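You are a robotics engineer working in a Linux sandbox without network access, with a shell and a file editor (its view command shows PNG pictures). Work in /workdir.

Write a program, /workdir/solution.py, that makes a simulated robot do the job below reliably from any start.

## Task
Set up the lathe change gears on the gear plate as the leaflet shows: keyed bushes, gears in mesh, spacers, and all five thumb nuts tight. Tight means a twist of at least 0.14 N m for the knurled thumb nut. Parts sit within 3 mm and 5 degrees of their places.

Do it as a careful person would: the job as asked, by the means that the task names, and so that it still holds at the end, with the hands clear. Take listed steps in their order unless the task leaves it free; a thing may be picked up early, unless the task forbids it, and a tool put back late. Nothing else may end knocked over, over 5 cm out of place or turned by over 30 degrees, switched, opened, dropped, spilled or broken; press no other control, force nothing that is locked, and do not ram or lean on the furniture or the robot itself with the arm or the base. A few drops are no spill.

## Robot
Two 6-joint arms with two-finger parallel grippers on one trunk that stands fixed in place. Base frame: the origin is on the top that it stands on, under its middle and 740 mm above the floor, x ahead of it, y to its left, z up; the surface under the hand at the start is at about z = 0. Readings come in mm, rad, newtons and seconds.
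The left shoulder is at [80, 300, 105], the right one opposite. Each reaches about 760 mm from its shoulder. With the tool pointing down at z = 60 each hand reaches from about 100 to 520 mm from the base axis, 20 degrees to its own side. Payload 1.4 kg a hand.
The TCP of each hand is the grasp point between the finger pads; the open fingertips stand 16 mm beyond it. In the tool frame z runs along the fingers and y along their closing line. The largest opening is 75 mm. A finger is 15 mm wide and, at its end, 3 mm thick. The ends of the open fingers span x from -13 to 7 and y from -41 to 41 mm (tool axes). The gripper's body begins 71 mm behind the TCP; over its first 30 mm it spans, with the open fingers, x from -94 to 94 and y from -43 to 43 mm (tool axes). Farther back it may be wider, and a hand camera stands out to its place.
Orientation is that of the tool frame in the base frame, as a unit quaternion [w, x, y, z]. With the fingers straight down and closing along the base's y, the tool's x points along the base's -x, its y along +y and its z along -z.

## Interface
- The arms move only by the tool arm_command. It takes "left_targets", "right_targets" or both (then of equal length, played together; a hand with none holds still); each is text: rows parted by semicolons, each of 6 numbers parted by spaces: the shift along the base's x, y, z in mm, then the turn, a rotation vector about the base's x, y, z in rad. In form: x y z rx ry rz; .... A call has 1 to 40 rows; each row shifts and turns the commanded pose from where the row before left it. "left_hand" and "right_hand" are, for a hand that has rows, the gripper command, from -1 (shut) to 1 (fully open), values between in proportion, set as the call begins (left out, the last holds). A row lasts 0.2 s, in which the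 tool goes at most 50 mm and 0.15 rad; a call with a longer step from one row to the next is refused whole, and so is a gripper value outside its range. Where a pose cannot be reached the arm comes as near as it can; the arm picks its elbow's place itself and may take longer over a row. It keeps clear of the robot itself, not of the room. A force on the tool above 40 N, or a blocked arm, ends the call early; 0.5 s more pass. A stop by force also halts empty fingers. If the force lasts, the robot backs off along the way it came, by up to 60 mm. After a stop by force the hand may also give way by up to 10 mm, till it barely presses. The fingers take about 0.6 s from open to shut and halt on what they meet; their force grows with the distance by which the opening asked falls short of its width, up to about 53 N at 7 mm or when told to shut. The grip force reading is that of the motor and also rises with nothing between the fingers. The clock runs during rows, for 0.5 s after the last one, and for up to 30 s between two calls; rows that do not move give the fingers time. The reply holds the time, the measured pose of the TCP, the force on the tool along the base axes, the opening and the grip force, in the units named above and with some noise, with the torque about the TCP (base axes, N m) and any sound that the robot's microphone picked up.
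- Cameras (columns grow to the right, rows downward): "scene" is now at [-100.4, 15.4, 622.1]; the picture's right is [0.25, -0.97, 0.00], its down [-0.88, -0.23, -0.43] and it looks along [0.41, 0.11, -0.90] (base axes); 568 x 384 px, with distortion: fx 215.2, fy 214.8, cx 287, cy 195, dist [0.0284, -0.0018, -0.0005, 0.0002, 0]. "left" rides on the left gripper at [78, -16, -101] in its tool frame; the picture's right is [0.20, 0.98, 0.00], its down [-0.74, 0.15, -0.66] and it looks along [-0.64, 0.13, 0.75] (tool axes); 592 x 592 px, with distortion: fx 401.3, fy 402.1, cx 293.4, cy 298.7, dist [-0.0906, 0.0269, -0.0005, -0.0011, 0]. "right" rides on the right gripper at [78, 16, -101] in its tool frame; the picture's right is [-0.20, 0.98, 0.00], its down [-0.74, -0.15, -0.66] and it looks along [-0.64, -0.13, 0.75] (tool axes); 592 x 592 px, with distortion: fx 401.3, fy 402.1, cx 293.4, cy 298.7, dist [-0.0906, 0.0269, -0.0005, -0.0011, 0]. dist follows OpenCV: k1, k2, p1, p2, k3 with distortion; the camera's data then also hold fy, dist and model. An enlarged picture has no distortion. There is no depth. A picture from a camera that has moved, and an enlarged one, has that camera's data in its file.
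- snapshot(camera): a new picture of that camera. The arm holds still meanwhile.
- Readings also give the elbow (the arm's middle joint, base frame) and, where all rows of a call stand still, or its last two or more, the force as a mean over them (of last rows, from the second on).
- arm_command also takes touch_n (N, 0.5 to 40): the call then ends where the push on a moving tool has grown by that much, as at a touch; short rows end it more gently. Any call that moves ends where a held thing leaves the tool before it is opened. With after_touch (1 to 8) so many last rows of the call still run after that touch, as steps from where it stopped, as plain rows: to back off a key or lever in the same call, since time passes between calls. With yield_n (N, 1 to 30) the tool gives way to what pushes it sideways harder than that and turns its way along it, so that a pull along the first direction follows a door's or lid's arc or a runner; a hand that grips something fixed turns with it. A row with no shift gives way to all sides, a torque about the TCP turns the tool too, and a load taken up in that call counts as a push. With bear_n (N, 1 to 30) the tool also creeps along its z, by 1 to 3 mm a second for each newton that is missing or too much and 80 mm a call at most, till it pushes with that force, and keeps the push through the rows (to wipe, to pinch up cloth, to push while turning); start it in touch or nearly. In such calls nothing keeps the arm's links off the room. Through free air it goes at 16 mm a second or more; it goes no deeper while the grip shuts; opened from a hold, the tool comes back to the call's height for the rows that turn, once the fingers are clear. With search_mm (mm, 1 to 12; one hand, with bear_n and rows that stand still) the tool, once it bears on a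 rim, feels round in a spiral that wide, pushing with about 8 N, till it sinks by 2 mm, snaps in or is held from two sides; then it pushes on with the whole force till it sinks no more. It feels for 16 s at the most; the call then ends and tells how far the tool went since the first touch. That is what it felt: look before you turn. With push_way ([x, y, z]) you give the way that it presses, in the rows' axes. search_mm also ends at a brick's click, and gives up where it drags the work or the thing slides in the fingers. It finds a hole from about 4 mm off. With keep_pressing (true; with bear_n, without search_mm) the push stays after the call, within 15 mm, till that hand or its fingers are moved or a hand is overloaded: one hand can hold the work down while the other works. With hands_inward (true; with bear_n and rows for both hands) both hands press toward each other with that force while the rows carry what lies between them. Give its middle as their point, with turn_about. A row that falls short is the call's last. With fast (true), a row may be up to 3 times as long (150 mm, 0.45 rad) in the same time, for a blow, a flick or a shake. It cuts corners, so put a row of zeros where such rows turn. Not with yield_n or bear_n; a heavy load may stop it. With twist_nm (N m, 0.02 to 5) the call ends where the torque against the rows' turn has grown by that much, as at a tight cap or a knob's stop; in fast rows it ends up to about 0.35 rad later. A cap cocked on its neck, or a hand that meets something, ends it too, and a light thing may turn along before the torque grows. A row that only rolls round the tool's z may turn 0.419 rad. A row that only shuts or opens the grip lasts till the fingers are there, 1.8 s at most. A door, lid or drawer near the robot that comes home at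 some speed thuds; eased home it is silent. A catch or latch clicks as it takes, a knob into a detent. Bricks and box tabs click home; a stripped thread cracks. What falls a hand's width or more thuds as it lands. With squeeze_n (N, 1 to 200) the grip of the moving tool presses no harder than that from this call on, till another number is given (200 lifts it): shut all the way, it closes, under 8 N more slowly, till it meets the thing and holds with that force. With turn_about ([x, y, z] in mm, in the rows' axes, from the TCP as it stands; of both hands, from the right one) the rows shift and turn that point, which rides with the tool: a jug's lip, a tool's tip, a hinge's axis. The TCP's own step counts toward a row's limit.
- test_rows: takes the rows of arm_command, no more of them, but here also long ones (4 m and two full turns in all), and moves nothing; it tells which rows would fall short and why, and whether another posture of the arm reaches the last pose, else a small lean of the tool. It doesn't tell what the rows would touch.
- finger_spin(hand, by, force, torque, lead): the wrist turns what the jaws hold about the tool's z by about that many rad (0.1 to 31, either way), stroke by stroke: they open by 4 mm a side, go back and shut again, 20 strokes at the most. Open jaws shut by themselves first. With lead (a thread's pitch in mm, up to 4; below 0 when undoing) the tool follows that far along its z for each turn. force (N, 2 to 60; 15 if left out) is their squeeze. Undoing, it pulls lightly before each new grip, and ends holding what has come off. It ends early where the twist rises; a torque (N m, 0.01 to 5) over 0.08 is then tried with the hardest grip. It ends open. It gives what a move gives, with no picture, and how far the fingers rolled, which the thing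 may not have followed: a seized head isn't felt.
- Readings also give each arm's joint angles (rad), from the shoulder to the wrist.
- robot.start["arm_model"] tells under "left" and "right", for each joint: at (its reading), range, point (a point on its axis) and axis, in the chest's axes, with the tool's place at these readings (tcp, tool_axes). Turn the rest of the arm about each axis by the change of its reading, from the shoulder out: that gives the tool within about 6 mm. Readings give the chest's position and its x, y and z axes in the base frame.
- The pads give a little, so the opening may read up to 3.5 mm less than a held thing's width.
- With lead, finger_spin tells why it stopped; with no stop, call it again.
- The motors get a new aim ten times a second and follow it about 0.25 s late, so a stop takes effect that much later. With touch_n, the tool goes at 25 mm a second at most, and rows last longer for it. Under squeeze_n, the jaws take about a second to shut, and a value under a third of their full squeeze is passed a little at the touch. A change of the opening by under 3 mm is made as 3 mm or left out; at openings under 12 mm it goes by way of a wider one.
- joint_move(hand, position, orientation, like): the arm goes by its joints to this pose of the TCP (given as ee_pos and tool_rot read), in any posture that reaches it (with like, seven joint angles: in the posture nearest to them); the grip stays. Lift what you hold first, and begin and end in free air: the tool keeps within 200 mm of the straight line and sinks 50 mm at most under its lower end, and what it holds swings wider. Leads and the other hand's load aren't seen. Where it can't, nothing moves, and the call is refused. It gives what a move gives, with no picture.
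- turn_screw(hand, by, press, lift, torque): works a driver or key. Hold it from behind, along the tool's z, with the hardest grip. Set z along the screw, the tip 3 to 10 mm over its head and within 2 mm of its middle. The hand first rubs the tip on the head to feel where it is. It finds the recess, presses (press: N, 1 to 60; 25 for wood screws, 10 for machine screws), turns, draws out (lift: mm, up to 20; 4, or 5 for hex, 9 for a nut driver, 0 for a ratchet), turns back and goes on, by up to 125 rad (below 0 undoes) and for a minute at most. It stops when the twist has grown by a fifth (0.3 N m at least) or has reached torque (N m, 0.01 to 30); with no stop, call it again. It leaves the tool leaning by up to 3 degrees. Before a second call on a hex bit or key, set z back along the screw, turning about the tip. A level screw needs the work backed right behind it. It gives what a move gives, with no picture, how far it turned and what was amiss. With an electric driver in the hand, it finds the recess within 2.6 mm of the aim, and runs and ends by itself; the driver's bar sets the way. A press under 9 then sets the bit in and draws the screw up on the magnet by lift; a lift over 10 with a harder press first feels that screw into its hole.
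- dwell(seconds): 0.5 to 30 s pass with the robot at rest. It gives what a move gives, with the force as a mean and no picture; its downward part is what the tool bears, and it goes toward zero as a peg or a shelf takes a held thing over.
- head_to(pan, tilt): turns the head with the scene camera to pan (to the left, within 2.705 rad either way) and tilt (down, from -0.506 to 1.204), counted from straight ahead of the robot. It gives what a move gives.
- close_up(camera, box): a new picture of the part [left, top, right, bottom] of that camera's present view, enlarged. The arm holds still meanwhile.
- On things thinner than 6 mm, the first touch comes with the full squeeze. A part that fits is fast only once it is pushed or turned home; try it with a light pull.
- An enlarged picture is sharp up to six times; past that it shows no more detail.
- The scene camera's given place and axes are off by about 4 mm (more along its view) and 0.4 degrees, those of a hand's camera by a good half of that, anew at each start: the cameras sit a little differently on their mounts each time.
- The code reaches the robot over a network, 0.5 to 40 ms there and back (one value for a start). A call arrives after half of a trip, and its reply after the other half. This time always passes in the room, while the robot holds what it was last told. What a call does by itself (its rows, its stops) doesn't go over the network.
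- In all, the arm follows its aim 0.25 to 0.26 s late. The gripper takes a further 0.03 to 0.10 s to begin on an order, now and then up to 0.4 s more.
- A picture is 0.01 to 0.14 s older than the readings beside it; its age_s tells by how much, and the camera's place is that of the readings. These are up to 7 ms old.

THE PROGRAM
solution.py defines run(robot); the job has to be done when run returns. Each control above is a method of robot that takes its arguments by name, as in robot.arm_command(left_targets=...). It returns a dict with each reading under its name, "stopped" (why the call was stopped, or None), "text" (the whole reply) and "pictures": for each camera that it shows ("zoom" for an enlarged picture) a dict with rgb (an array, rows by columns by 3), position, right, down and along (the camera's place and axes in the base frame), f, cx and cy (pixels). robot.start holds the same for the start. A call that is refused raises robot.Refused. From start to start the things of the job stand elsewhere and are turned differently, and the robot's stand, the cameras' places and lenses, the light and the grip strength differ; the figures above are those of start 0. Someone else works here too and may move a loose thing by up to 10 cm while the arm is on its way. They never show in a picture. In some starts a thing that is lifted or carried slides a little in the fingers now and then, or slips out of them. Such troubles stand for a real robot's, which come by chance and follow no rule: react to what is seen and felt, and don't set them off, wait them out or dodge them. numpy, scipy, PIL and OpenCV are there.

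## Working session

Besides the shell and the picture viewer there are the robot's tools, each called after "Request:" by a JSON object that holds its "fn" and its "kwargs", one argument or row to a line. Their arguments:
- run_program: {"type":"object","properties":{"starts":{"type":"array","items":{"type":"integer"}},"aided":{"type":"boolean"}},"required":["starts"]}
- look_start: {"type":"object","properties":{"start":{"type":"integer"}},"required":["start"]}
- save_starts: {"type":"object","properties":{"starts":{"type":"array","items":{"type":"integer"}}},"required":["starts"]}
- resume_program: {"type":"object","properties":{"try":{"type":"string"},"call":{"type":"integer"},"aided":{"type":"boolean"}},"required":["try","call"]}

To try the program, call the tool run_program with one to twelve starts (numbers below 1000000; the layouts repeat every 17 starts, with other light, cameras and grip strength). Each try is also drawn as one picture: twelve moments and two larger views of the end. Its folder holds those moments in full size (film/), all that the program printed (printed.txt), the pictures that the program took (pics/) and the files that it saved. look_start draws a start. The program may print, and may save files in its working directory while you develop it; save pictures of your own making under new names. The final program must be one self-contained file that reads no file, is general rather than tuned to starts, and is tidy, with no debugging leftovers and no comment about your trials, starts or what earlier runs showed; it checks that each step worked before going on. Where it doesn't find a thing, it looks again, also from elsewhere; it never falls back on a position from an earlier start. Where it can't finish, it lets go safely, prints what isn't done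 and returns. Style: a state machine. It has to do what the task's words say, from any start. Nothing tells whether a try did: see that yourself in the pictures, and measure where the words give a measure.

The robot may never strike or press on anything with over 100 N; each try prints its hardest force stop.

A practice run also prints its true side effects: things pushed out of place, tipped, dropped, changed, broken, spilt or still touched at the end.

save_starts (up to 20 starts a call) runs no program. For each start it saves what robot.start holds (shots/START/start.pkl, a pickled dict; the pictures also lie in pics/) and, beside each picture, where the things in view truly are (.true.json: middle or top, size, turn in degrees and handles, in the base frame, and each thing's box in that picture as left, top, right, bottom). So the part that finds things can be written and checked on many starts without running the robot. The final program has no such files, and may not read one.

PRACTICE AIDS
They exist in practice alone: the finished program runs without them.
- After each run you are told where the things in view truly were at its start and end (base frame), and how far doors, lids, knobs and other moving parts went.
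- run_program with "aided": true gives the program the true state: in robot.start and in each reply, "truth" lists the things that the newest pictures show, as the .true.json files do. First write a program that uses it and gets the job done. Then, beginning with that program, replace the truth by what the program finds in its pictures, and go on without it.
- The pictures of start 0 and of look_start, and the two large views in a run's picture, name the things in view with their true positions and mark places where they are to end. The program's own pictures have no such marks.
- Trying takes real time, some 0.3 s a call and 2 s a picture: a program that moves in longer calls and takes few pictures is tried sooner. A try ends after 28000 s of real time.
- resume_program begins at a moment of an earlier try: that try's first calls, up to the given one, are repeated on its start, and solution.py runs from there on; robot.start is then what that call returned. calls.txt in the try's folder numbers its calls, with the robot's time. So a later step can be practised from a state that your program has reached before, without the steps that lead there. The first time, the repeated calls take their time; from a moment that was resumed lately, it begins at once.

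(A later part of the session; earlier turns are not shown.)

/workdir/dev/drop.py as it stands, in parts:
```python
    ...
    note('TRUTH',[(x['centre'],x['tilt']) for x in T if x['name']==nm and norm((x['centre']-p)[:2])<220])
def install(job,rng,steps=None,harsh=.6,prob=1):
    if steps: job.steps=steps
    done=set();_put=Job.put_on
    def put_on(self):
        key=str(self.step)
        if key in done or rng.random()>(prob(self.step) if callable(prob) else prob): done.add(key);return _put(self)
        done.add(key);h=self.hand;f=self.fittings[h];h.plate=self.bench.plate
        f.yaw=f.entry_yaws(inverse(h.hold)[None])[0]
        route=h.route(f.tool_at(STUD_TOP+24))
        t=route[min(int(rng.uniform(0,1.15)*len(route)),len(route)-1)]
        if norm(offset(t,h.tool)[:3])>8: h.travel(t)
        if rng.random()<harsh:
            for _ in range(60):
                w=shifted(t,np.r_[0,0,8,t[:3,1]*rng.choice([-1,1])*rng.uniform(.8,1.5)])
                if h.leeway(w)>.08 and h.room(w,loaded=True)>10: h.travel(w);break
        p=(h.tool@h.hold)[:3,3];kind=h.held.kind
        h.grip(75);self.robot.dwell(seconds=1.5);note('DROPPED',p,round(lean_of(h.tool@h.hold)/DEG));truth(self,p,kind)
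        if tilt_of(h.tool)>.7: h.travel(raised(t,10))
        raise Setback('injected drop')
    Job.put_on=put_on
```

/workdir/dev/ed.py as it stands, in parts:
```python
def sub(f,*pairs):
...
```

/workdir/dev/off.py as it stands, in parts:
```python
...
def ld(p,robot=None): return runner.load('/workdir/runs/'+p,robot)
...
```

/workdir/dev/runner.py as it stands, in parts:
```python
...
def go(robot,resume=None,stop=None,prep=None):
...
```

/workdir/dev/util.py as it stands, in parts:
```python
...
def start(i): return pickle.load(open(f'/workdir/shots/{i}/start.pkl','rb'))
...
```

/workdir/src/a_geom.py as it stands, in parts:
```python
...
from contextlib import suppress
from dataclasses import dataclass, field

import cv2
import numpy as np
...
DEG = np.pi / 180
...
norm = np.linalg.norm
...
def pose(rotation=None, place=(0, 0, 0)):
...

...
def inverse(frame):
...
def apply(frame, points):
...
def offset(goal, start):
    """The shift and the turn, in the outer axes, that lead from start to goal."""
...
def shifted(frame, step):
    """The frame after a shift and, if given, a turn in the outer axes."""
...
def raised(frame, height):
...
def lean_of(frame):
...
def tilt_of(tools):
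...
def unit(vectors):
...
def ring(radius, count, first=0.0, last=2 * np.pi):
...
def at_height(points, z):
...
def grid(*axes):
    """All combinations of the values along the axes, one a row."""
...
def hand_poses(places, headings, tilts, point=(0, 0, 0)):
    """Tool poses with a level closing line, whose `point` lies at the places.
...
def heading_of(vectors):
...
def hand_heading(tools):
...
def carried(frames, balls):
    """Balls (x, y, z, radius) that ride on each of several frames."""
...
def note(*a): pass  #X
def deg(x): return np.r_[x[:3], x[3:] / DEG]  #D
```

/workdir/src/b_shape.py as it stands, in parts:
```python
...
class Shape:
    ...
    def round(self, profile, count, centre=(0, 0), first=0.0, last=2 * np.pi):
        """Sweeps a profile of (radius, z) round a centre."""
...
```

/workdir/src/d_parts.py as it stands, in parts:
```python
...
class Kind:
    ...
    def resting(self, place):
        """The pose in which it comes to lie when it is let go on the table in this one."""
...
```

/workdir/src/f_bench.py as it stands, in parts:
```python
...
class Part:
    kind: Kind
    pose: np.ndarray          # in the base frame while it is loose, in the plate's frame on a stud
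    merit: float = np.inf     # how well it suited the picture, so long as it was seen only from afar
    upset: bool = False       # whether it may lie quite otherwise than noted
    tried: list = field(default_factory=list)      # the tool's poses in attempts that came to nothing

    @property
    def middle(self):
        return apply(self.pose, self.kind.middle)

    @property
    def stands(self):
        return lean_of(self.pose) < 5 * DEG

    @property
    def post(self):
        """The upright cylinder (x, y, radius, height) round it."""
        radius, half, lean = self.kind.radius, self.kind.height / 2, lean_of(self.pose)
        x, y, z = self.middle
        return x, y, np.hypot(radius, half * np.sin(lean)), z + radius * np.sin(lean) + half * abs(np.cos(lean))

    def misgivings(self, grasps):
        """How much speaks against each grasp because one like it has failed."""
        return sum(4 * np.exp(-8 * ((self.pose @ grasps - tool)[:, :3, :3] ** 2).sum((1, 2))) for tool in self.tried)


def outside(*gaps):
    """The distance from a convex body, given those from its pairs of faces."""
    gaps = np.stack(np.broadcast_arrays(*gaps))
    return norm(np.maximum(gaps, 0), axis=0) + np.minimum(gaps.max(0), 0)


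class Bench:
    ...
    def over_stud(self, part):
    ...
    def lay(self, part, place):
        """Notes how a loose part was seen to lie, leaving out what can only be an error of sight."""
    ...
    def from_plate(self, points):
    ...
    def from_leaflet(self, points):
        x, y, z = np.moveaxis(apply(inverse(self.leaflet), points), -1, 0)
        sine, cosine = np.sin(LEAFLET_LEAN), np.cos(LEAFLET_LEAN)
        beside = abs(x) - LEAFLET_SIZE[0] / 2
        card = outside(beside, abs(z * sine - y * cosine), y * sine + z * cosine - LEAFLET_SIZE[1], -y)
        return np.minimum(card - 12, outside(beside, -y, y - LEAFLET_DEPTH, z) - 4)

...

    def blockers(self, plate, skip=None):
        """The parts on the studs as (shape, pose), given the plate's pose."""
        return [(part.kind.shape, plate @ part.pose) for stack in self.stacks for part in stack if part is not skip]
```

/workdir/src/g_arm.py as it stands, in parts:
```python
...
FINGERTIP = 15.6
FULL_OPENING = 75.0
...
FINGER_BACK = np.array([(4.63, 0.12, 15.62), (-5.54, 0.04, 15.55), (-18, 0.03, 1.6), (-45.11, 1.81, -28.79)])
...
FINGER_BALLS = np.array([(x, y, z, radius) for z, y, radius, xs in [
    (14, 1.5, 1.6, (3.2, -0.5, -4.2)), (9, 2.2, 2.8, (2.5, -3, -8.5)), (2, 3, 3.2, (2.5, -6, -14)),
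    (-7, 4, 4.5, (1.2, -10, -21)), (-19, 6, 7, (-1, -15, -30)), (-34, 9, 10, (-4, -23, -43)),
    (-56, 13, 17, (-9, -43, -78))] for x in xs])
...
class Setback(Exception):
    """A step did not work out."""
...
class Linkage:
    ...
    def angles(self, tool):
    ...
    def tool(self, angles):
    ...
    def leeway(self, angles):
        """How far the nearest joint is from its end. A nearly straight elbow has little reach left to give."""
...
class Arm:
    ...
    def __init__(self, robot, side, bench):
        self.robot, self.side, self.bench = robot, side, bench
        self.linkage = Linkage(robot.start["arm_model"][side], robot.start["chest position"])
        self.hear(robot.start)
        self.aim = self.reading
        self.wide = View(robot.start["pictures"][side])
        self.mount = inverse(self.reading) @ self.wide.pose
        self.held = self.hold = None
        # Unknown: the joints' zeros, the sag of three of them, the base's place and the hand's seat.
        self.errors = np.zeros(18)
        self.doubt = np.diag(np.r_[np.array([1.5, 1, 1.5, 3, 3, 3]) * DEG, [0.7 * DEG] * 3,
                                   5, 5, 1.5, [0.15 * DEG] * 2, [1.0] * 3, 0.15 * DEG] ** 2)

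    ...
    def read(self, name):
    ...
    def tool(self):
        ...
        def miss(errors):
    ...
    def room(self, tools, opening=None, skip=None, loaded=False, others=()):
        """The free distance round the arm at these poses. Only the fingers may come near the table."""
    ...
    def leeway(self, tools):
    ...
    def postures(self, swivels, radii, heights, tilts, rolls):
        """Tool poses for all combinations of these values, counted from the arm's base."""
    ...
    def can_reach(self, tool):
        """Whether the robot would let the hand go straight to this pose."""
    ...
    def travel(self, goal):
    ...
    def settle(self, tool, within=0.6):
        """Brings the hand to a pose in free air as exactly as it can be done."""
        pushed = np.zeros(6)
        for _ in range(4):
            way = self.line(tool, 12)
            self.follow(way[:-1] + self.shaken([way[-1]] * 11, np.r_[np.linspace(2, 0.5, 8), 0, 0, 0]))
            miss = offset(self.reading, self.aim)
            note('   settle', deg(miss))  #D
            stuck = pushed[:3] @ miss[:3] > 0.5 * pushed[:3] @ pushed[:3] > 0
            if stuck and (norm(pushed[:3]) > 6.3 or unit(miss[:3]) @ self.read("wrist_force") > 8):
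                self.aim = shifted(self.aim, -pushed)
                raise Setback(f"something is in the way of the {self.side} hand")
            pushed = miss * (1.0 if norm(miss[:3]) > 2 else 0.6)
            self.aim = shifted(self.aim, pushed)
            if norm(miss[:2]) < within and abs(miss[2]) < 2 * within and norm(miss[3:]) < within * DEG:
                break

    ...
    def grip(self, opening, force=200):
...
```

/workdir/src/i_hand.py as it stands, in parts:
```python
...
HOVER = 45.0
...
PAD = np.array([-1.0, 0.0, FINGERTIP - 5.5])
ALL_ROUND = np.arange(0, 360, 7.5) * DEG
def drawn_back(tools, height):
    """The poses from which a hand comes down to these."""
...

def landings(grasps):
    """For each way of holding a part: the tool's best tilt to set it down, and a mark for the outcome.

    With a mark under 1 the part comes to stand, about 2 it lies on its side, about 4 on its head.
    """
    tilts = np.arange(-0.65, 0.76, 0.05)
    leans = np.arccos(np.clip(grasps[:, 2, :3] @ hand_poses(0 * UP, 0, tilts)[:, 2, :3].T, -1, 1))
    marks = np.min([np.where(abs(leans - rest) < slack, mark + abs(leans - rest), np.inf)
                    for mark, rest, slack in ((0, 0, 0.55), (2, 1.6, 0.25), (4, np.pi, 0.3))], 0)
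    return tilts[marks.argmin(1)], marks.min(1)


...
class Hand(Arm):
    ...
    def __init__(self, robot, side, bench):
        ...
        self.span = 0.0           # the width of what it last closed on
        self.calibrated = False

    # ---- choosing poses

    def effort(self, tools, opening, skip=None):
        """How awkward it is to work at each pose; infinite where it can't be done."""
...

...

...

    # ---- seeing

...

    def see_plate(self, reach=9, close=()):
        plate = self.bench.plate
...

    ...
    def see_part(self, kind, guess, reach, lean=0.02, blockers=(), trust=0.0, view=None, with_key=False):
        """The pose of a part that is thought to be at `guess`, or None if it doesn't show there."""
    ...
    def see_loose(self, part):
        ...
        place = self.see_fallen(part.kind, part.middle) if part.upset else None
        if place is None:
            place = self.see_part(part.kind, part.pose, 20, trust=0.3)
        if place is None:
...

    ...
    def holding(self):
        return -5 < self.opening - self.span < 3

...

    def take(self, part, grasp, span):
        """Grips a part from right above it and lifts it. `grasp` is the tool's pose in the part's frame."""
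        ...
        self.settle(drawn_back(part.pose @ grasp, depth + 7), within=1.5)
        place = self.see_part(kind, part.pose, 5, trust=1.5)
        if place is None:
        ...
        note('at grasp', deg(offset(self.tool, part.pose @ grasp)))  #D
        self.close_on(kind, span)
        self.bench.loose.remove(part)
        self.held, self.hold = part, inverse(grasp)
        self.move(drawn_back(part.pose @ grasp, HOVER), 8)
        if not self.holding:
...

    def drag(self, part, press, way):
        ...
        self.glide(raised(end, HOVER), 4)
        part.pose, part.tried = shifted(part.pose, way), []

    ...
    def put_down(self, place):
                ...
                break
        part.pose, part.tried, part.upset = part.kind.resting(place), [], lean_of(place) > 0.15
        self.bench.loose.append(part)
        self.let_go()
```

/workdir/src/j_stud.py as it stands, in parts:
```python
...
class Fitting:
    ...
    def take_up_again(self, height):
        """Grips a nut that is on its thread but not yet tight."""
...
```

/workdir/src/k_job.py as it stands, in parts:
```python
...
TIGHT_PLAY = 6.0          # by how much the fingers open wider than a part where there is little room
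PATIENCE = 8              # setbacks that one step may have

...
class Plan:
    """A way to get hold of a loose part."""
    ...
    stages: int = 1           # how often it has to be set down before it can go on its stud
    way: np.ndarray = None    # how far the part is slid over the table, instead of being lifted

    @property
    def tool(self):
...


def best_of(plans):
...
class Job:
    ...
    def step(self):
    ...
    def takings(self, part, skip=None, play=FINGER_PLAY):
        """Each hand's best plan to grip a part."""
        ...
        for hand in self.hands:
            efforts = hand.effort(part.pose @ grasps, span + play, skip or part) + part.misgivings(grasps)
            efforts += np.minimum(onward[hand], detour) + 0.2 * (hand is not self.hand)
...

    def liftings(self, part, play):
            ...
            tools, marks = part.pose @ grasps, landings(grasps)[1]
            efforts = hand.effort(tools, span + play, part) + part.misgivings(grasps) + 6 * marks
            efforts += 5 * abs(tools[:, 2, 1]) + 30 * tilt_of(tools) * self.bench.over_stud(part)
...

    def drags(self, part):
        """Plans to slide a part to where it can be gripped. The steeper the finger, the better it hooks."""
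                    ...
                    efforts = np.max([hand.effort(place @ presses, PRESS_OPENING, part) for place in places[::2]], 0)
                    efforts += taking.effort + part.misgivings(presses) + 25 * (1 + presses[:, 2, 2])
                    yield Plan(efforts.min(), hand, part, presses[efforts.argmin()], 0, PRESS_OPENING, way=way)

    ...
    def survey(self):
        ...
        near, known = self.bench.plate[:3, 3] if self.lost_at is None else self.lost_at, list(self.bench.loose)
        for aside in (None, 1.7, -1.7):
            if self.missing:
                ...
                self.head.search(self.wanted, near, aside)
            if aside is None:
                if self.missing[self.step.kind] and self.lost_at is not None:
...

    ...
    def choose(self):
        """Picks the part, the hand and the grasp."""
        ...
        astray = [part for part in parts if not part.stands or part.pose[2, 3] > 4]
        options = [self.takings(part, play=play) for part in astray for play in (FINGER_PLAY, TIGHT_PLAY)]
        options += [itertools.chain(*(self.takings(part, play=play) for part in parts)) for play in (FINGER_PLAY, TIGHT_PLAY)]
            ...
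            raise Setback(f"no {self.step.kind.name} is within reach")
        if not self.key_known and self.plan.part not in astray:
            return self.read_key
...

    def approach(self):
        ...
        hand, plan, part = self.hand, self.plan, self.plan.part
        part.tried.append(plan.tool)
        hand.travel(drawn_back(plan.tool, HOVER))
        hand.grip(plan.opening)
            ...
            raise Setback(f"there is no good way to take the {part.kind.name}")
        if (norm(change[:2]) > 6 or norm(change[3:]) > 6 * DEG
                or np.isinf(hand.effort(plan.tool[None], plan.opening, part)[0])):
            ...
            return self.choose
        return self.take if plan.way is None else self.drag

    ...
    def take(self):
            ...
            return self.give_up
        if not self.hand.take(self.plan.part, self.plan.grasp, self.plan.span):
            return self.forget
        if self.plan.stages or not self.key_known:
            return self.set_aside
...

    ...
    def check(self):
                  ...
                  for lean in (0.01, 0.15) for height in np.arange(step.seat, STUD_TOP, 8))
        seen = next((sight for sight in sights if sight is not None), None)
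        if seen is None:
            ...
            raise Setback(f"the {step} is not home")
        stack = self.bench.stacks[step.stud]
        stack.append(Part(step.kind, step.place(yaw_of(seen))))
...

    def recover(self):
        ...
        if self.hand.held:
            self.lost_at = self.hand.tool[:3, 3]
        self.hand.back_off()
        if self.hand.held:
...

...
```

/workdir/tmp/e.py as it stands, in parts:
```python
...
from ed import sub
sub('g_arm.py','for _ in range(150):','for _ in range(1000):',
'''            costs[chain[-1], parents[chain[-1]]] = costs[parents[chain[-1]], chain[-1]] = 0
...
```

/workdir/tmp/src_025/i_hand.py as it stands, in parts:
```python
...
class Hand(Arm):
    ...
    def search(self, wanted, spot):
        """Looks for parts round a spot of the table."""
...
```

View /workdir/tmp/m.png

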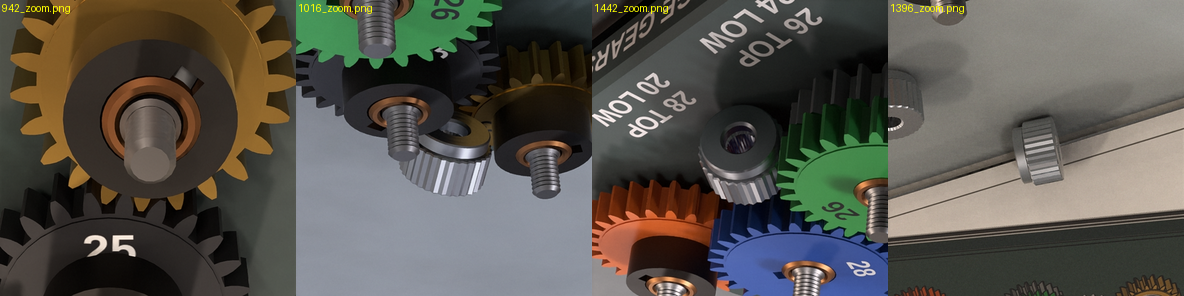

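```bash
cd /workdir; ./lq 028_start47 0 400 | grep -v "PLACED [bgs]\|down [0-9]\|injected\|lean 0 \|within reach" | head -24; ./lg 028_start36 872 12; ./lg 028_start38 425 22 | grep -v "== "; cd dev; cat > t_.py <<'E'
from off import *
np.set_printoptions(precision=2,suppress=True,linewidth=150)
j=ld('028_start39/st/606_survey.pkl');h=j.hands[0]
p=np.array([135,430,0.])
for d in (170,130,100):
  for t in (-.5,-.25,0,.25,.5):
    T=hand_poses(p,ALL_ROUND,t,np.array([15-.5*d,0,d]));l=h.leeway(T);r=h.room(T,75)
    print(d,t,(l>.15).sum(),((l>.15)&(r>25)).sum(),'%.2f'%l.max(),h.linkage.angles(T[l.argmax()]),r[l.argmax()].round())
E
python t_.py
```

```text
[1 0s] fixtures 0.7910014513788098 0.8137254901960784
[88 102s] DROPPED [360.88 247.32 86.03] 1
[91 104s] TRUTH [([355.0, 91.0, 14.0], 0), ([364.0, 248.0, 36.0], 0), ([240.0, 284.0, 14.0], 0)]
[246 289s] DROPPED [299.01 230.06 72.24] 0
[249 292s] TRUTH [([355.0, 91.0, 14.0], 0), ([369.0, 208.0, 36.0], 0), ([385.0, 252.0, 36.0], 0), ([306.0, 225.0, 36.0], 0)]
[486 622s] pressed [2.38 1.11 -0.39 0.09 -0.82 -0.03] [-1.1, -0.1, -1.5]
[489 626s] dragged [6.83 7.33 -0.29 0.21 -2.06 0.4 ] [7.6, 1.8, 1.1]
[503 657s] pressed [1.56 0.18 3.69 0.25 -1.24 -0.14] [7.9, 0.9, 0.2]
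[506 662s] dragged [6.49 5.99 -0.08 0.29 -2.18 -0.03] [7.0, 1.9, 1.8]
[523 695s] pressed [0.62 0.58 -1.44 0.08 -0.82 -0.15] [5.5, 0.3, 1.0]
[526 699s] dragged [8.38 6.27 -1.85 0.78 -2.57 -0.21] [0.8, 0.6, 0.5]
[542 725s] aside [140. 20. 1.44] 4 0.7500000000000009
[605 832s] aside [140. 20. 0.] 0 0.6000000000000005
[674 951s] aside [140. 20. 0.16] 1 0.7000000000000011
[780 1129s] aside [140. 20. 0.] 0 0.600000000000001
[852 1251s] ! dwell ['heard: thud, thud'] None
[852 1251s] DROPPED [328.77 205.48 102.25] 54
[855 1254s] TRUTH [([386.0, 252.0, 32.0], 0), ([369.0, 207.0, 32.0], 0), ([323.0, 191.0, 32.0], 0), ([300.0, 143.0, 32.0], 0), ([300.0,
[1078 1617s] SETBACK no gear 26 is to be seen
[1360 2144s] SETBACK no gear 26 is to be seen
[1679 2683s] SETBACK no gear 26 is to be seen
[2027 3347s] SETBACK no gear 26 is to be seen
[2386 3959s] SETBACK no gear 26 is to be seen
[874 1447s] see spacer sh 0.97 lk 0.85 key 2.12 168 [-6.59 1.89 0.04 -0.43 0.07 -2.57]
[874 1447s] == choose spacer on stud 2 t1762 c139 m269
[874 1447s] choice right 11.4 1 None [718.44 -389.17 5.68] [-0.13 1.13 0.47 0.73 -0.03 0.03] tilt 0.82 lean 0 27.8 41.8
[874 1447s] == approach spacer on stud 2 t1762 c139 m269
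[877 1453s] see spacer sh 0.99 lk 0.88 key 2.09 154 [0.26 2.76 0.52 -0.11 -0.19 0.53]
[878 1453s] == take spacer on stud 2 t1767 c139 m269
[880 1459s] SETBACK something is in the way of the right hand
[880 1459s] == recover spacer on stud 2 t1772 c139 m269
[882 1465s] == survey spacer on stud 2 t1775 c139 m269
[893 1475s] == begin_step spacer on stud 2 t1790 c142 m269
[893 1475s] == choose spacer on stud 2 t1790 c142 m269
[893 1475s] == read_key spacer on stud 2 t1790 c142 m269
[429 678s] pressed [1.82 -0.51 2.41 0.03 -0.84 -0.32] [-1.9, -0.2, 1.1]
[432 687s] dragged [6.45 -2.75 -8.03 0.2 -0.99 -0.24] [5.0, 0.0, -0.6]
[434 691s] choice left 8.8 1 None [649.41 363.28 5.74] [0.09 0.83 0.97 0.63 0.06 -0.07] tilt 0.72 lean 0 48 62.0
[437 696s] see gear 22 sh 0.12 lk 0.05 key 0.76 340 [1.13 -21.5 6.6 -5.39 -6.65 -158.61]
[438 696s] fallen? gear 22 [649.41 363.28 5.74] 0.40+0.23 105 [658.27 340.54 25.55] 28
[438 696s] SETBACK the gear 22 is not where it was
[445 720s] plate 0.80 434 [0.38 0.5 0.15 -0.01 -0.02 -0.2 ]
[446 720s] see bush sh 0.97 lk 0.83 key 2.66 273 [0.11 -0.04 -0.2 -0.39 0.11 -0.02]
[446 720s] key -0.016610811794068692 -0.016610811794068692
[446 720s] choice left 20.7 1 [-100. 0. 0.] [720.99 359.86 5.5 ] [0.07 1.08 0.53 0.8 -0.18 1.77] tilt 0.75 lean 0 0 56.0
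[449 727s] fallen? gear 22 [720.99 359.86 5.5 ] 0.95+0.82 367 [715.33 357.37 5.7 ] 0
170 -0.5 0 0 -0.13 [ 0.1  -1.03  2.02  1.9   0.44  2.12] 27.0
170 -0.25 0 0 -0.02 [ 1.41 -0.6   1.84  1.8  -0.23 -2.01] 50.0
170 0 0 0 -0.05 [ 0.9  -0.4   1.72  1.82  0.   -2.11] 66.0
170 0.25 0 0 -0.08 [ 1.76 -0.39  1.78  1.85 -0.22  2.03] 43.0
170 0.5 0 0 -0.16 [-0.37 -0.46  1.99  1.93  0.4  -2.27] -9.0
130 -0.5 0 0 0.01 [ 2.01 -0.43  2.04  1.76 -0.45 -1.07] 3.0
130 -0.25 0 0 0.10 [ 1.48 -0.66  2.03  1.68 -0.23 -1.93] 6.0
130 0 0 0 0.09 [ 1.01 -0.46  1.92  1.69  0.   -2.  ] 27.0
130 0.25 0 0 0.11 [ 1.05 -0.89  2.11  1.67 -0.    0.  ] 2.0
130 0.5 0 0 0.03 [ 1.06 -1.31  2.25  1.71 -0.    0.01] -23.0
100 -0.5 3 0 0.15 [ 2.01 -0.42  2.17  1.62 -0.45 -1.08] -5.0
100 -0.25 20 2 0.20 [ 1.54 -0.68  2.17  1.58 -0.24 -1.87] -24.0
100 0 30 3 0.22 [ 1.05 -0.44  2.03  1.56 -0.    0.  ] 21.0
100 0.25 24 0 0.27 [ 1.05 -0.82  2.2   1.51 -0.    0.  ] -4.0
100 0.5 11 0 0.24 [ 1.05 -1.25  2.35  1.54 -0.    0.  ] -37.0
```

```bash
cd /workdir; grep -A3 "^\[878 " runs/028_start36/log.txt | cut -c1-120; awk '/^== /{n=$2} n>=879&&n<=880' runs/028_start36/replies.txt | grep "right_wrist\|right_joint"; ./lg 028_start36 1470 30 | grep -v "== \| see "; cat src/c_vision.py | sed -n 1,232p
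```

```text
[878 1453s] == take spacer on stud 2 t1767 c139 m269
[879 1456s]    settle [-1.08  0.17 -6.6   0.26  0.82  0.06]
[880 1459s]    settle [-1.98  1.07 -3.9   0.08  0.43  0.11]
[880 1459s] SETBACK something is in the way of the right hand
right_wrist_force: [7.3, -0.1, 0.8]
right_joint angles: [-0.133, 1.105, 0.0, 0.696, 0.524, 1.578, 0.028]
right_wrist_force: [9.0, -2.3, 0.3]
right_joint angles: [-0.129, 1.087, 0.0, 0.724, 0.508, 1.58, 0.026]
[1474 2525s] plate 0.92 307 [0.06 -0.14 -0.3 -0.07 -0.06 0.01]
[1482 2534s] choice right 7.6 1 None [539.04 -153.88 7.5 ] [0.16 0.87 0.79 1.44 0.14 1.86] tilt 0.15 lean 0 24 38.0
[1485 2542s] fallen? nut [539.04 -153.88 7.5 ] 0.72+0.70 141 [537.27 -155.86 1.51] 18
[1486 2542s] fallen? nut [537.27 -155.86 1.51] 0.86+0.65 141 [537.43 -155.5 2.87] 18
[1486 2542s] choice right 3.1 1 None [537.43 -155.5 2.87] [0.25 0.81 0.89 1.18 0.29 -0.81] tilt 0.39 lean 18 24 38.0
[1490 2551s] fallen? nut [537.43 -155.5 2.87] 0.79+0.44 221 [538.42 -152.02 8.47] 1
[1491 2551s] fallen? nut [538.42 -152.02 8.47] 0.84+0.46 217 [538.4 -152.22 8.58] 1
[1492 2551s] fallen? nut [538.4 -152.22 8.58] 0.83+0.45 217 [538.41 -152.34 8.59] 1
[1492 2551s] choice right 7.6 1 None [538.45 -152.14 8.58] [0.17 0.86 0.81 1.43 0.14 1.89] tilt 0.15 lean 0 24 38.0
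[1501 2571s] at grasp [0.09 0.05 -1.24 0.01 -0.03 0.14]
[1502 2572s] gripped 22.4 57.2
[1503 2574s] aside [340. -400. 0.] 0 0.14999999999999813
from b_shape import *
# ---------------------------------------------------------------- fitting shapes to pictures


class View:
    """A picture with its lens. `pose` is the camera's pose as the robot reads it."""

    def __init__(self, picture):
        self.rgb = np.ascontiguousarray(picture["rgb"], np.uint8)
        self.size = np.array(self.rgb.shape[1::-1])
        self.focal = np.array([picture["f"], picture.get("fy", picture["f"])])
        self.centre = np.array([picture["cx"], picture["cy"]]) - 0.5
        self.dist = np.array(picture.get("dist", np.zeros(5)), float)
        axes = np.c_[picture["right"], picture["down"], picture["along"]]
        self.pose = pose(nearest_rotation(axes), picture["position"])
        self.tone = cv2.GaussianBlur(np.log(self.rgb + np.float32(25)) * 100, (0, 0), 0.8)
        self.clear = np.ones(self.rgb.shape[:2], np.uint8)
        self.maps = {}

    def project(self, points):
        """Pixels of points that are given in the camera's frame."""
        flat = np.clip(points[..., :2] / np.maximum(points[..., 2:], 1.0), -3, 3)
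        x, y = flat[..., 0], flat[..., 1]
        k1, k2, p1, p2, k3 = self.dist
        r2 = np.minimum(x * x + y * y, 4.0)
        gain = 1 + r2 * (k1 + r2 * (k2 + r2 * k3))
        bent = np.stack([x * gain + 2 * p1 * x * y + p2 * (r2 + 2 * x * x),
                         y * gain + 2 * p2 * x * y + p1 * (r2 + 2 * y * y)], -1)
        return bent * self.focal + self.centre

    def box_round(self, point, radius):
        """The part of the picture that holds a ball round a point (camera frame), for enlarging."""
        half = np.clip(radius * self.focal[0] * norm(point) / point[2] ** 2 / self.size.min(), 1 / 12, 0.5)
        middle = np.clip(self.project(point), half * self.size, (1 - half) * self.size)
        return [int(value) for value in np.r_[middle - half * self.size, middle + half * self.size]]

    def cover(self, points, margin=1):
        """Marks as hidden what lies behind the body that these points (camera frame) span."""
        if points[:, 2].max() > 1:
            hull = cv2.convexHull(np.round(self.project(points)).astype(np.int32))
            cv2.fillConvexPoly(self.clear, hull, 0)
            cv2.polylines(self.clear, [hull], True, 0, margin)

    def shows(self, pixels, border=4):
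        inside = ((pixels >= border) & (pixels < self.size - 1 - border)).all(-1)
        cells = np.clip(np.round(pixels), 0, self.size - 1).astype(int)
        return inside & (self.clear[cells[..., 1], cells[..., 0]] > 0)

    def sample(self, pixels, image=None):
        flat = np.asarray(pixels, np.float32).reshape(-1, 2)
        padded = np.resize(flat, (len(flat) // 1000 + 1, 1000, 2))
        values = cv2.remap(self.tone if image is None else image, padded, None,
                           cv2.INTER_LINEAR, borderMode=cv2.BORDER_REPLICATE)
        values = values.reshape(padded.size // 2, -1)
        return values[:len(flat)].reshape(*np.shape(pixels)[:-1], values.shape[1])

    def trace(self, points, ways):
        """Pixels of edge points (camera frame) and the edges' normals there."""
        pixels = self.project(points)
        along = unit(self.project(points + 0.05 * ways) - pixels)
        return pixels, along[..., ::-1] * (-1, 1)

    def contrast(self, pixels, normals, width=1.2):
        """How surely, from 0 to 1, an edge with this normal passes through each pixel."""
        along = normals[..., ::-1] * (-1, 1)
        across, beside = (norm(self.sample(pixels + width * way) - self.sample(pixels - width * way),
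                               axis=-1) for way in (normals, along))
        return np.maximum(across - beside, 0) / (across + beside + 12)

    def edge_maps(self, shrink):
        """For eight directions of the normal: how well each pixel of a smaller copy suits it."""
        if shrink not in self.maps:
            small = cv2.resize(self.tone, None, fx=1 / shrink, fy=1 / shrink, interpolation=cv2.INTER_AREA)
            slope = (cv2.Sobel(small, -1, 1, 0) + 1j * cv2.Sobel(small, -1, 0, 1)) / 4
            doubled = (slope ** 2).sum(-1)
            doubled /= abs(doubled) + 8.0 ** 2
            doubled *= cv2.resize(self.clear, small.shape[1::-1], interpolation=cv2.INTER_NEAREST)
            self.maps[shrink] = [(doubled * np.exp(-0.25j * np.pi * k)).real.astype(np.float32)
                                 for k in range(8)]
        return self.maps[shrink]

    def match(self, pixels, normals, shrink, reach, evenly=False):
        """How well the edges suit the picture at each shift of up to `reach` shrunk pixels.

        With `evenly`, only that half of the directions counts which suits it least.
        """
        maps = self.edge_maps(shrink)
        rows, columns = maps[0].shape
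        kinds = np.round(np.arctan2(normals[:, 1], normals[:, 0]) * 8 / np.pi).astype(int) % 8
        corners = np.round((pixels + 0.5) / shrink - 0.5).astype(int) - reach
        side = 2 * reach + 1
        sums = np.zeros((8, side, side), np.float32)
        for (x, y), kind in zip(corners.tolist(), kinds.tolist()):
            left, top, right, bottom = max(x, 0), max(y, 0), min(x + side, columns), min(y + side, rows)
            if right > left and bottom > top:
                sums[kind, top - y:bottom - y, left - x:right - x] += maps[kind][top:bottom, left:right]
        halves = np.float32((np.arange(8) + np.arange(8 if evenly else 1)[:, None]) % 8 < (4 if evenly else 8))
        counts = np.maximum(halves @ np.bincount(kinds, minlength=8), 20 if evenly else 1)
        return np.tensordot(np.float32(halves / counts[:, None]), sums, 1).min(0)

    def steps_near(self, pixels, normals, reach, count=4):
        """The strongest steps in tone along each normal: their distances and their weights."""
        spacing = max(1.0, reach / 14)
        offsets = np.arange(-np.ceil(reach / spacing) - 2, np.ceil(reach / spacing) + 3) * spacing
        lines = pixels[:, None] + offsets[:, None] * normals[:, None]
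        along = (normals[:, ::-1] * (-1, 1))[:, None]
        tones = np.mean([self.sample(lines + k * along) for k in (-1.5, 0, 1.5)], 0)
        slopes = norm(tones[:, 2:] - tones[:, :-2], axis=-1)
        before, here, after = slopes[:, :-2], slopes[:, 1:-1], slopes[:, 2:]
        peaks = np.where((here > before) & (here >= after), here, 0)
        fine = 0.5 * (before - after) / np.minimum(before - 2 * here + after, -1e-6)
        best = np.argsort(-peaks, axis=1)[:, :count]
        peaks = np.maximum(np.take_along_axis(peaks, best, 1) - 3, 0)
        places = offsets[2:-2][best] + spacing * np.clip(np.take_along_axis(fine, best, 1), -1, 1)
        return places, peaks / (peaks + 10) * np.sqrt(peaks / (peaks[:, :1] + 1e-6))


@dataclass
class Fit:
    pose: np.ndarray          # the thing in the camera's frame
    weight: np.ndarray        # what the pictures tell of a small step of it (inverse covariance)
    share: float              # the share of its visible edges that were found
    count: int                # how many edge points were in view
    likeness: float = 0.0     # how well the directions of its edges agree with the picture
    key: float = 0.0          # how clearly its key or keyway shows

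    @property
    def merit(self):
        return self.share + self.likeness


def visible_edges(group, frame, blockers=(), room=0.5, marked=False):
    """The edges of a group of (shape, pose) that the camera sees with some room round them."""
    eye = inverse(frame)[:3, 3]
    found = []
    for shape, place in group:
        points, ways, rooms = shape.edges(apply(inverse(place), eye))
        found.append((apply(place, points), ways @ place[:3, :3].T, rooms, shape.marks))
    points, ways, rooms, marks = (np.concatenate(column) for column in zip(*found))
    seen = (rooms > room) & (norm(np.cross(ways, unit(points - eye)), axis=1) > 0.2)
    if marked:
        seen &= marks
    for shape, place in itertools.chain(group, blockers):
        back = inverse(place)
        seen[seen] = ~shape.hides(apply(back, points[seen]), apply(back, eye))
    return points[seen], ways[seen], marks[seen]


def fit_pose(views, group, start, spread, reaches, blockers=(), prior=None):
    """Moves a group of shapes from `start` (camera frame) until its edges lie on those in the views.

    `spread` says how far it may be from `prior` along and about its own axes; `reaches` are the
    distances within which edges are sought, pass by pass.
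    """
    frame, prior = start, start if prior is None else prior
    stiffness = np.diag(np.asarray(spread, float) ** -2.0)
    weight, found, count = np.zeros((6, 6)), 0.0, 0
    for reach in reaches:
        points, ways, _ = visible_edges(group, frame, blockers, 1.2 * reach)
        seen = apply(frame, points)
        sets = []
        for view in views:
            pixels, normals = view.trace(seen, ways @ frame[:3, :3].T)
            ok = view.shows(pixels) & (seen[:, 2] > 20)
            if ok.sum() > 3:
                scale = view.focal[0] / np.median(seen[ok, 2])
                span = max(reach * scale, 2.5)
                steps = view.steps_near(pixels[ok], normals[ok], span)
                sets.append((view, points[ok], pixels[ok], normals[ok], *steps, span, scale))
        for narrowing in (0.6, 0.45, 0.35, 0.28):
            weight, pull, found, count = np.zeros((6, 6)), np.zeros(6), 0.0, 0
            for view, own, pixels, normals, places, strengths, span, scale in sets:
                seen = apply(frame, own)
                now = view.project(seen)
                misses = places - ((now - pixels) * normals).sum(1)[:, None]
                odds = strengths * np.exp(-0.5 * (misses / (narrowing * span)) ** 2)
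                total = odds.sum(1) + 1e-9
                miss = (odds * misses).sum(1) / total
                trust = total / (total + 0.25) / (0.6 ** 2 + (0.08 * scale) ** 2)
                slope = np.stack([((view.project(seen + 0.01 * axis) - now) * normals).sum(1) / 0.01
                                  for axis in frame[:3, :3].T], 1)
                rows = np.c_[slope, np.cross(own, slope)]
                weight += rows.T @ (rows * trust[:, None])
                pull += rows.T @ (trust * miss)
                close = abs(misses) < max(0.9, 0.22 * scale)
                found += (close & (strengths > 0.15)).any(1).sum()
                count += len(own)
            drift = step_of(inverse(prior) @ frame)
            frame = frame @ nudge(np.linalg.solve(weight + stiffness, 1.3 * pull - stiffness @ drift))
    return Fit(frame, weight, found / max(count, 1), count)


def seek(view, group, frame, reach, grain=0.6, blockers=(), evenly=False):
    """Slides a group's picture by up to `reach` mm to where it suits best: (score, frame)."""
    points, ways, marks = visible_edges(group, frame, blockers, grain)
    seen = apply(frame, points[~marks])
    pixels, normals = view.trace(seen, ways[~marks] @ frame[:3, :3].T)
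    near = (abs(pixels - view.size / 2) < view.size).all(1)
    if near.sum() < 10:
        return 0.0, frame
    middle = np.median(seen[near], 0)
    scale = view.focal[0] / middle[2]
    shrink = max(1, round(grain * scale))
    cells = int(np.ceil(reach * scale / shrink))
    scores = cv2.GaussianBlur(view.match(pixels[near], normals[near], shrink, cells, evenly), (0, 0), 0.7)
    shift = (np.array(np.unravel_index(scores.argmax(), scores.shape))[::-1] - cells) * shrink
    swing = np.cross(unit(middle), unit(middle + np.r_[shift / scale, 0]))
    return float(scores.max()), pose(turn(swing)) @ frame


def mark_scores(view, shape, frame, yaws, blockers=()):
    """How well the key or keyway suits the picture with the part turned by each yaw."""
    scores = []
    for yaw in yaws:
        points, ways, marks = visible_edges([(shape, pose(turn_z(yaw)))], frame, blockers, marked=True)
        pixels, normals = view.trace(apply(frame, points), ways @ frame[:3, :3].T)
        ok = view.shows(pixels)
        width = max(1.2, 0.25 * view.focal[0] / frame[2, 3])
        scores.append((view.contrast(pixels[ok], normals[ok], width) - 0.12).sum() / np.sqrt(ok.sum() + 8))
    return np.array(scores)


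def take_in(values, doubt, miss, fit, vague=(0.6,) * 3 + (0.15 * DEG,) * 3):
    """Better values, and their covariance, after a sighting: they should bring the step `miss(values)` to nought."""
    noise = np.linalg.inv(fit.weight + 1e-6 * np.eye(6)) * 9 + np.diag(np.square(vague))
    better = values
    for _ in range(2):
        now = miss(better)
        slope = np.transpose([(miss(better + step) - now) / 1e-4 for step in 1e-4 * np.eye(len(values))])
        gain = doubt @ slope.T @ np.linalg.inv(slope @ doubt @ slope.T + noise)
        better = values - gain @ (now - slope @ (better - values))
    return better, doubt - gain @ slope @ doubt
```

```bash
cd /workdir/dev; cat > t_.py <<'E'
from ed import sub
sub('g_arm.py',('            stuck = pushed[:3] @ miss','                self.aim = shifted(self.aim, -pushed)'),
'''            if pushed[:3] @ (miss[:3] - pushed[:3] / 2) > 0 and pushed[:3] @ self.read("wrist_force") > 30:
''','''        self.aim = self.reading
        self.wide''','''        self.aim = self.home = self.reading
        self.wide''')
sub('f_bench.py','''    tried: list = field(default_factory=list)      # the tool's poses in attempts that came to nothing
''','',('''
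    def misgivings''','''

def outside'''),'',
'''        return np.minimum(card - 12, outside(beside, -y, y - LEAFLET_DEPTH, z) - 4)''',
'''        return np.minimum(card - np.clip(2 + z / 6, 2, 12), outside(beside, -y, y - LEAFLET_DEPTH, z) - 3)''',
'''    def blockers(self, plate, skip=None):''','''    def hidden(self, part, eyes):
        """Whether something stands close by between a part and each of these points."""
        points = part.middle + unit(eyes - part.middle)[:, None] * np.array([10, 20, 30, 45, 60])[:, None]
        return self.room(np.insert(points, 3, 0, axis=-1), part) < 0

    def blockers(self, plate, skip=None):''')
sub('a_geom.py','import dataclass, field','import dataclass')
sub('i_hand.py','''def landings(grasps):''','''def pinches_of(part):
    """The ways to grip a part in a tight spot, however it lies: (tool's poses in its frame, width)."""
    kind = part.kind
    rings = [(kind.width / 2, z) for z in np.linspace(0, kind.height, 10)] + [(kind.radius, 0), (kind.radius, FLANGE)]
    skin = np.vstack([at_height(ring(radius, 36), z) for radius, z in rings])
    headings, tilts, sides, depths = grid(np.arange(36) * 10 * DEG + heading_of(part.pose[:2, 2]),
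                                          [0, 0.3, -0.3, 0.6, -0.6, 0.8], [-1, 2.5, -5, 6.5, -10], [10, 13, 17]).T
    tools = hand_poses(part.middle, headings, tilts, np.c_[sides, 0 * sides, depths])
    tools = tools[(carried(tools, FINGER_BALLS[:12]) @ (0, 0, 1, -1)).min(1) > apply(part.pose, skin)[:, 2].min() + 1]
    grasps = inverse(part.pose) @ tools
    x, y, z = np.moveaxis(carried(np.float32(inverse(grasps)), np.float32(at_height(skin, 0)))[..., :3], -1, 0)
    inset = np.min([FINGER_BACK[0, 0] - x, FINGERTIP - z, 0.75 * (x - FINGER_BACK[1, 0]) + 0.66 * (FINGERTIP - z)], 0)
    spans = 2 * np.where(inset > -1, abs(y), 0).max(1)
    firm = np.minimum(*(np.where(inset > 2, side * y, 0).max(1) for side in (-1, 1))) > np.maximum(spans / 2 - 1, 4)
    spans = 2 * np.ceil(spans / 2 - 0.2)
    for span in np.unique(spans[firm]):
        yield grasps[firm & (spans == span)], float(span)


def landings(grasps):''',
'''    With a mark under 1 the part comes to stand, about 2 it lies on its side, about 4 on its head.
''','''    With a mark under 1 the part comes to stand, about 2 it lies on its side, about 4 on its head, and above that anyhow.
''',
'''    return tilts[marks.argmin(1)], marks.min(1)''','''    marks = np.minimum(marks, 5 + abs(tilts))
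    return tilts[marks.argmin(1)], marks.min(1)''',
('''    def effort(self, tools''','''    # ---- seeing'''),'''    def effort(self, tools, opening, skip=None, least=1.0):
        """How awkward it is to work at each pose; infinite out of reach, or with less than the least room."""
        above = drawn_back(tools, HOVER)
        leeway = np.minimum(self.leeway(tools), self.leeway(above))
        efforts, able = np.full(len(tools), np.inf), leeway > 0.05
        if able.any():
            spare = np.minimum(self.room(tools[able], opening, skip), self.room(above[able], opening, skip)) - least
            far = norm(tools[able, :2, 3] - self.linkage.base, axis=1) / 450
            sums = 0.3 / (leeway[able] + 0.1) + 6 / (abs(spare) + 2.5) + 2 * tilt_of(tools[able]) + far ** 2
            efforts[able] = np.where(spare > 0, sums, np.inf)
        return efforts

    def misgivings(self, tools):
        """How much speaks against each pose because one like it has failed."""
        weights = (8, 8, 8, 0.003)
        return sum(4 * np.exp(-((tools - tool) ** 2 @ weights).sum(-1)) for tool in self.tried)

    def viewpoints(self, point, distance, room):
        """Poses with this much room from which a point shows, `distance` beyond the TCP or else nearer."""
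        for share, tilts in ((1, [0, 0.25, 0.5]), (0.8, [-0.25, 0, 0.25, 0.5]), (0.6, np.arange(-3, 6) / 8)):
            tools = hand_poses(point, *grid(ALL_ROUND, tilts).T, (15, 0, 0) + share * distance * np.array([-0.5, 0, 1]))
            tools = tools[self.leeway(tools) > 0.15 * share]
            tools = tools[self.room(tools, FULL_OPENING) > room] if len(tools) else tools
            if len(tools) > 2:
                break
        return tools

    def park(self, ahead=False):
        """Swings the arm out to its own side and back, or else to where it stood at first."""
        goal = self.postures([np.sign(self.linkage.base[1]) * 2.2], [280], [130], [0], [0])[0]
        goal = raised(self.home, 15) if ahead else goal
        if norm(offset(goal, self.tool)[:3]) > 40:
            self.travel(goal)

''',
'''        self.calibrated = False
''','''        self.tried = []           # its poses in attempts to grip that came to nothing
        self.calibrated = False
''',
'''        if place is None:
            place = self.see_part(part.kind, part.pose, 20, trust=0.3)''','''        if place is None:
            place = self.see_part(part.kind, part.pose, 20, blockers=self.stacks_near(part), trust=0.3)''',
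'''    def see_plate(self''','''    def stacks_near(self, part):
        return self.bench.blockers(self.bench.plate) if self.bench.from_plate(part.middle * (1, 1, 0)) < 0 else []

    def see_plate(self''',
('''        return -5 < self.opening''','''    def take('''),'''        return self.opening > 6

    def close_on(self, kind, span, slack=5.0):
        """Shuts the fingers on a part, which may turn out narrower than `span` by up to `slack`."""
        self.grip(0)
        self.span = self.opening + 1.5
        note('gripped', self.opening, self.read('grasp_force'))  #D
        if not (self.holding and -slack < self.opening - span < 3):
            raise Setback(f"the fingers missed the {kind.name}")

''',
'''    def take(self, part, grasp, span):''','''    def take(self, part, grasp, span, pinch):''',
'''part.pose, 5, trust=1.5)''','''part.pose, 5, blockers=self.stacks_near(part), trust=1.5)''',
'''        self.close_on(kind, span)
        self.bench.loose.remove(part)
        self.held, self.hold = part, inverse(grasp)
''','''        part.upset = True
        self.close_on(kind, span, span if pinch else 5)
        self.bench.loose.remove(part)
        self.held, self.hold, part.upset = part, inverse(grasp), pinch
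''',
'''        part.pose, part.tried = shifted(part.pose, way), []''','''        part.pose = shifted(part.pose, way)''',
'''        part.pose, part.tried, part.upset = part.kind.resting(place), [], lean_of(place) > 0.15
''','''        part.pose, part.upset = part.kind.resting(place), part.upset or lean_of(place) > 0.15
''')
sub('k_job.py','''    way: np.ndarray = None    # how far the part is slid over the table, instead of being lifted
''','''    way: np.ndarray = None    # how far the part is slid over the table, instead of being lifted
    room: float = 1.0         # the least room round the hand; below nought it may brush what stands by
''',
('''        for aside in (None, 1.7, -1.7):''','''            if aside is None:'''),'''        for aside in (None, 1.7, -1.7, 0.0):
            if self.missing:
                for hand in self.hands:
                    hand.park(ahead=aside is not None)
                self.head.search(self.wanted, near, aside)
''',
'''skip or part) + part.misgivings(grasps)''','''skip or part) + hand.misgivings(part.pose @ grasps)''',
('''            efforts = hand.effort(tools, span + play, part) + part.mis''','''    def drags'''),
'''            efforts = self.lifting_effort(hand, part, tools, span + play) + 6 * marks + 5 * abs(tools[:, 2, 1])
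            best = efforts.argmin()
            yield Plan(efforts[best], hand, part, grasps[best], span, span + play, 1 + int(marks[best] / 2))

    def pinchings(self, part):
        """Plans to get a part out of a tight spot."""
        for (grasps, span), hand in itertools.product(pinches_of(part), self.hands):
            efforts = self.lifting_effort(hand, part, part.pose @ grasps, span + PINCH_PLAY, PINCH_ROOM)
            efforts += 3 * abs(np.sin(2 * np.arccos(np.clip(grasps[:, 2, 1], -1, 1))))
            efforts += 0.1 * norm(grasps[:, :3] @ np.r_[PAD, 1] - part.kind.middle, axis=1)
            yield Plan(efforts.min(), hand, part, grasps[efforts.argmin()], span, span + PINCH_PLAY, 3, room=PINCH_ROOM)

    def lifting_effort(self, hand, part, tools, opening, room=1.0):
        efforts = hand.effort(tools, opening, part, room) + hand.misgivings(tools)
        efforts += 4 * self.bench.hidden(part, (tools @ hand.mount)[:, :3, 3])
        return efforts + 30 * tilt_of(tools) * self.bench.over_stud(part)

''',
'''taking.effort + part.misgivings(presses)''','''taking.effort + hand.misgivings(part.pose @ presses)''',
'''PATIENCE = 8 ''','''PINCH_PLAY, PINCH_ROOM = 4.0, -1.5
PATIENCE = 8 ''',
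('''        options = [self.takings(part, play=play) for part in astray''','''        if not self.key_known'''),
'''        gripping = [self.takings, partial(self.takings, play=TIGHT_PLAY)]
        options = [plans(part) for part in astray for plans in (*gripping, self.pinchings)]
        options += [itertools.chain(*(plans(part) for part in parts if part not in astray))
                    for plans in (*gripping, self.drags, self.pinchings)]
        self.plan = next(filter(None, map(best_of, options)), None)
        if not self.plan:
            self.bench.loose = [part for part in self.bench.loose if part not in parts]
            self.lost_at = (astray or parts)[0].middle
            raise Setback(f"no {self.step.kind.name} is within reach")
''',
'''        part.tried.append(plan.tool)
''','''        hand.tried.append(plan.tool)
''',
('''        if (norm(change[:2]) > 6''','''        return self.take if'''),'''        if norm(change[:2]) > 6 or norm(change[3:]) > 6 * DEG:
            hand.tried.pop()
            return self.choose
        if np.isinf(hand.effort(plan.tool[None], plan.opening, part, plan.room - 2)[0]) or not hand.can_reach(plan.tool):
            return self.choose
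''',
'''        if not self.hand.take(self.plan.part, self.plan.grasp, self.plan.span):
            return self.forget
''','''        if not self.hand.take(self.plan.part, self.plan.grasp, self.plan.span, pinch=self.plan.room < 0):
            return self.forget
        self.hand.tried.pop()
''',
('''        seen = next((sight for sight in sights''','''        stack = self.bench.stacks[step.stud]'''),
'''        seen = next((sight for sight in sights if sight is not None and norm(sight[:2, 3] - STUDS[step.stud]) < 2.5), None)
        if seen is None:
            return self.survey
        note('PLACED', step, deg(offset(seen, step.place(fitting.yaw))))  #D
        above = seen[2, 3] - step.seat
        if step.kind is NUT and lean_of(seen) < 5 * DEG and (above > 2.5 or not fitting.tight):
            fitting.take_up_again(seen[2, 3])
            return self.screw_down
        if abs(above) > 2.5:
            self.bench.lay(Part(step.kind, hand.plate @ seen), hand.plate @ seen)
            raise Setback(f"the {step} is not home")
''',
'''            self.lost_at = self.hand.tool[:3, 3]
''','''            self.lost_at, self.hand.held.upset = self.hand.tool[:3, 3], True
''')
sub('a_geom.py','import dataclass\n','import dataclass\nfrom functools import partial\n')
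E
python t_.py; cat > t_.py <<'E'
from off import *
np.set_printoptions(precision=2,suppress=True,linewidth=150)
for r in (45,49,36,'45/st/303_choose.pkl'):
    p='028_start'+r if isinstance(r,str) else max(glob.glob(f'runs/028_start{r}/st/*_choose.pkl'),key=lambda f:int(os.path.basename(f).split('_')[0]))[5:]
    j=ld(p);j.use=lambda h:0
    for h in j.hands: h.tried=[]
    t=time.time()
    try: j.choose()
    except Setback as e: print(e);continue
    q=j.plan;print('%.1fs'%(time.time()-t),q.room,q.hand.room(q.tool[None],q.opening,q.part),apply(inverse(q.grasp),q.part.kind.middle),q.grasp[2,:3],hand_heading(q.tool))
    q=best_of(j.pinchings(q.part));print('   pinch %.1f'%q.effort,q.hand.room(q.tool[None],q.opening,q.part),apply(inverse(q.grasp),q.part.kind.middle),q.grasp[2,:3],hand_heading(q.tool),tilt_of(q.tool),q.span)
import resource;print(resource.getrusage(0).ru_maxrss)
E
python t_.py
```

```text
0.4s -1.5 [1.14] [-1.  0. 17.] [-0.85 -0.   -0.53] 0.7398846938815797
   pinch 2.9 [1.14] [-1.  0. 17.] [-0.85 -0.   -0.53] 0.7398846938815797 0.0 24.0
0.3s -1.5 [1.26] [ 6.5 -0.  10. ] [ 0.    1.   -0.01] -2.275599984139462
   pinch 3.0 [1.26] [ 6.5 -0.  10. ] [ 0.    1.   -0.01] -2.275599984139462 0.0 16.0
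0.0s 1.0 [3.37] [-1.   0.  10.1] [-0. -1.  0.] -2.4029188872409
   pinch 3.5 [4.4] [-1. -0. 10.] [-0. -1.  0.] -2.4029188872409 0.2999999999999994 16.0
5.5s 1.0 [1.54] [-1.5  40.86 20.89] [-0.   -0.84 -0.54] -3.124532741504308
   pinch 4.1 [-0.63] [ 2.5 -0.  17. ] [ 0.3  -0.   -0.96] -0.34906585039886573 0.2999999999999998 16.0
265792
```

```bash
cd /workdir; sed -i 's/efforts += 0.1 \* norm(grasps/efforts += 0.15 * norm(grasps/' src/k_job.py; python - <<'E'
s=open('dev/drop.py').read()
s=s.replace("def install(job,rng,steps=None,harsh=.6,prob=1):","def install(job,rng,steps=None,harsh=.6,prob=1,again=0):")
s=s.replace("done=set();_put","done=set();left=[again];_put")
s=s.replace("        done.add(key);h=self.hand","        if self.step.kind is NUT and left[0]>0: left[0]-=1\n        else: done.add(key)\n        self.setbacks=0;self.takes=1;h=self.hand")
s=s.replace("rng.uniform(0,1.15)","rng.uniform(.5 if self.step.kind is NUT else 0,1.15)")
open('dev/drop.py','w').write(s)
E
cat > solution.py <<'E'
import sys; sys.path[:0]=['/workdir/dev']
import runner, drop
from k_job import *
def run(robot):
    rng=np.random.default_rng(int(abs(robot.start['left_ee_pos'][0])*10+abs(robot.start['left_ee_pos'][2])*1000))
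    runner.go(robot,stop=lambda j:j.setbacks>=5,prep=lambda j:drop.install(j,rng,None,.3,lambda s:(1 if s.stud==0 else .3) if s.kind is NUT else 0,again=5))
E
grep -n "misgivings\|tried\|\.park(" src/*.py | cut -c1-150
```

```text
src/i_hand.py:99:        self.tried = []           # its poses in attempts to grip that came to nothing
src/i_hand.py:116:    def misgivings(self, tools):
src/i_hand.py:119:        return sum(4 * np.exp(-((tools - tool) ** 2 @ weights).sum(-1)) for tool in self.tried)
src/k_job.py:77:                other.park()
src/k_job.py:133:            efforts = hand.effort(part.pose @ grasps, span + play, skip or part) + hand.misgivings(part.pose @ grasps)
src/k_job.py:157:        efforts = hand.effort(tools, opening, part, room) + hand.misgivings(tools)
src/k_job.py:172:                    efforts += taking.effort + hand.misgivings(part.pose @ presses) + 25 * (1 + presses[:, 2, 2])
src/k_job.py:211:            hand.park()
src/k_job.py:221:                    hand.park(ahead=aside is not None)
src/k_job.py:273:        hand.tried.append(plan.tool)
src/k_job.py:286:            hand.tried.pop()
src/k_job.py:307:        self.hand.tried.pop()
src/k_job.py:394:                hand.park()
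```

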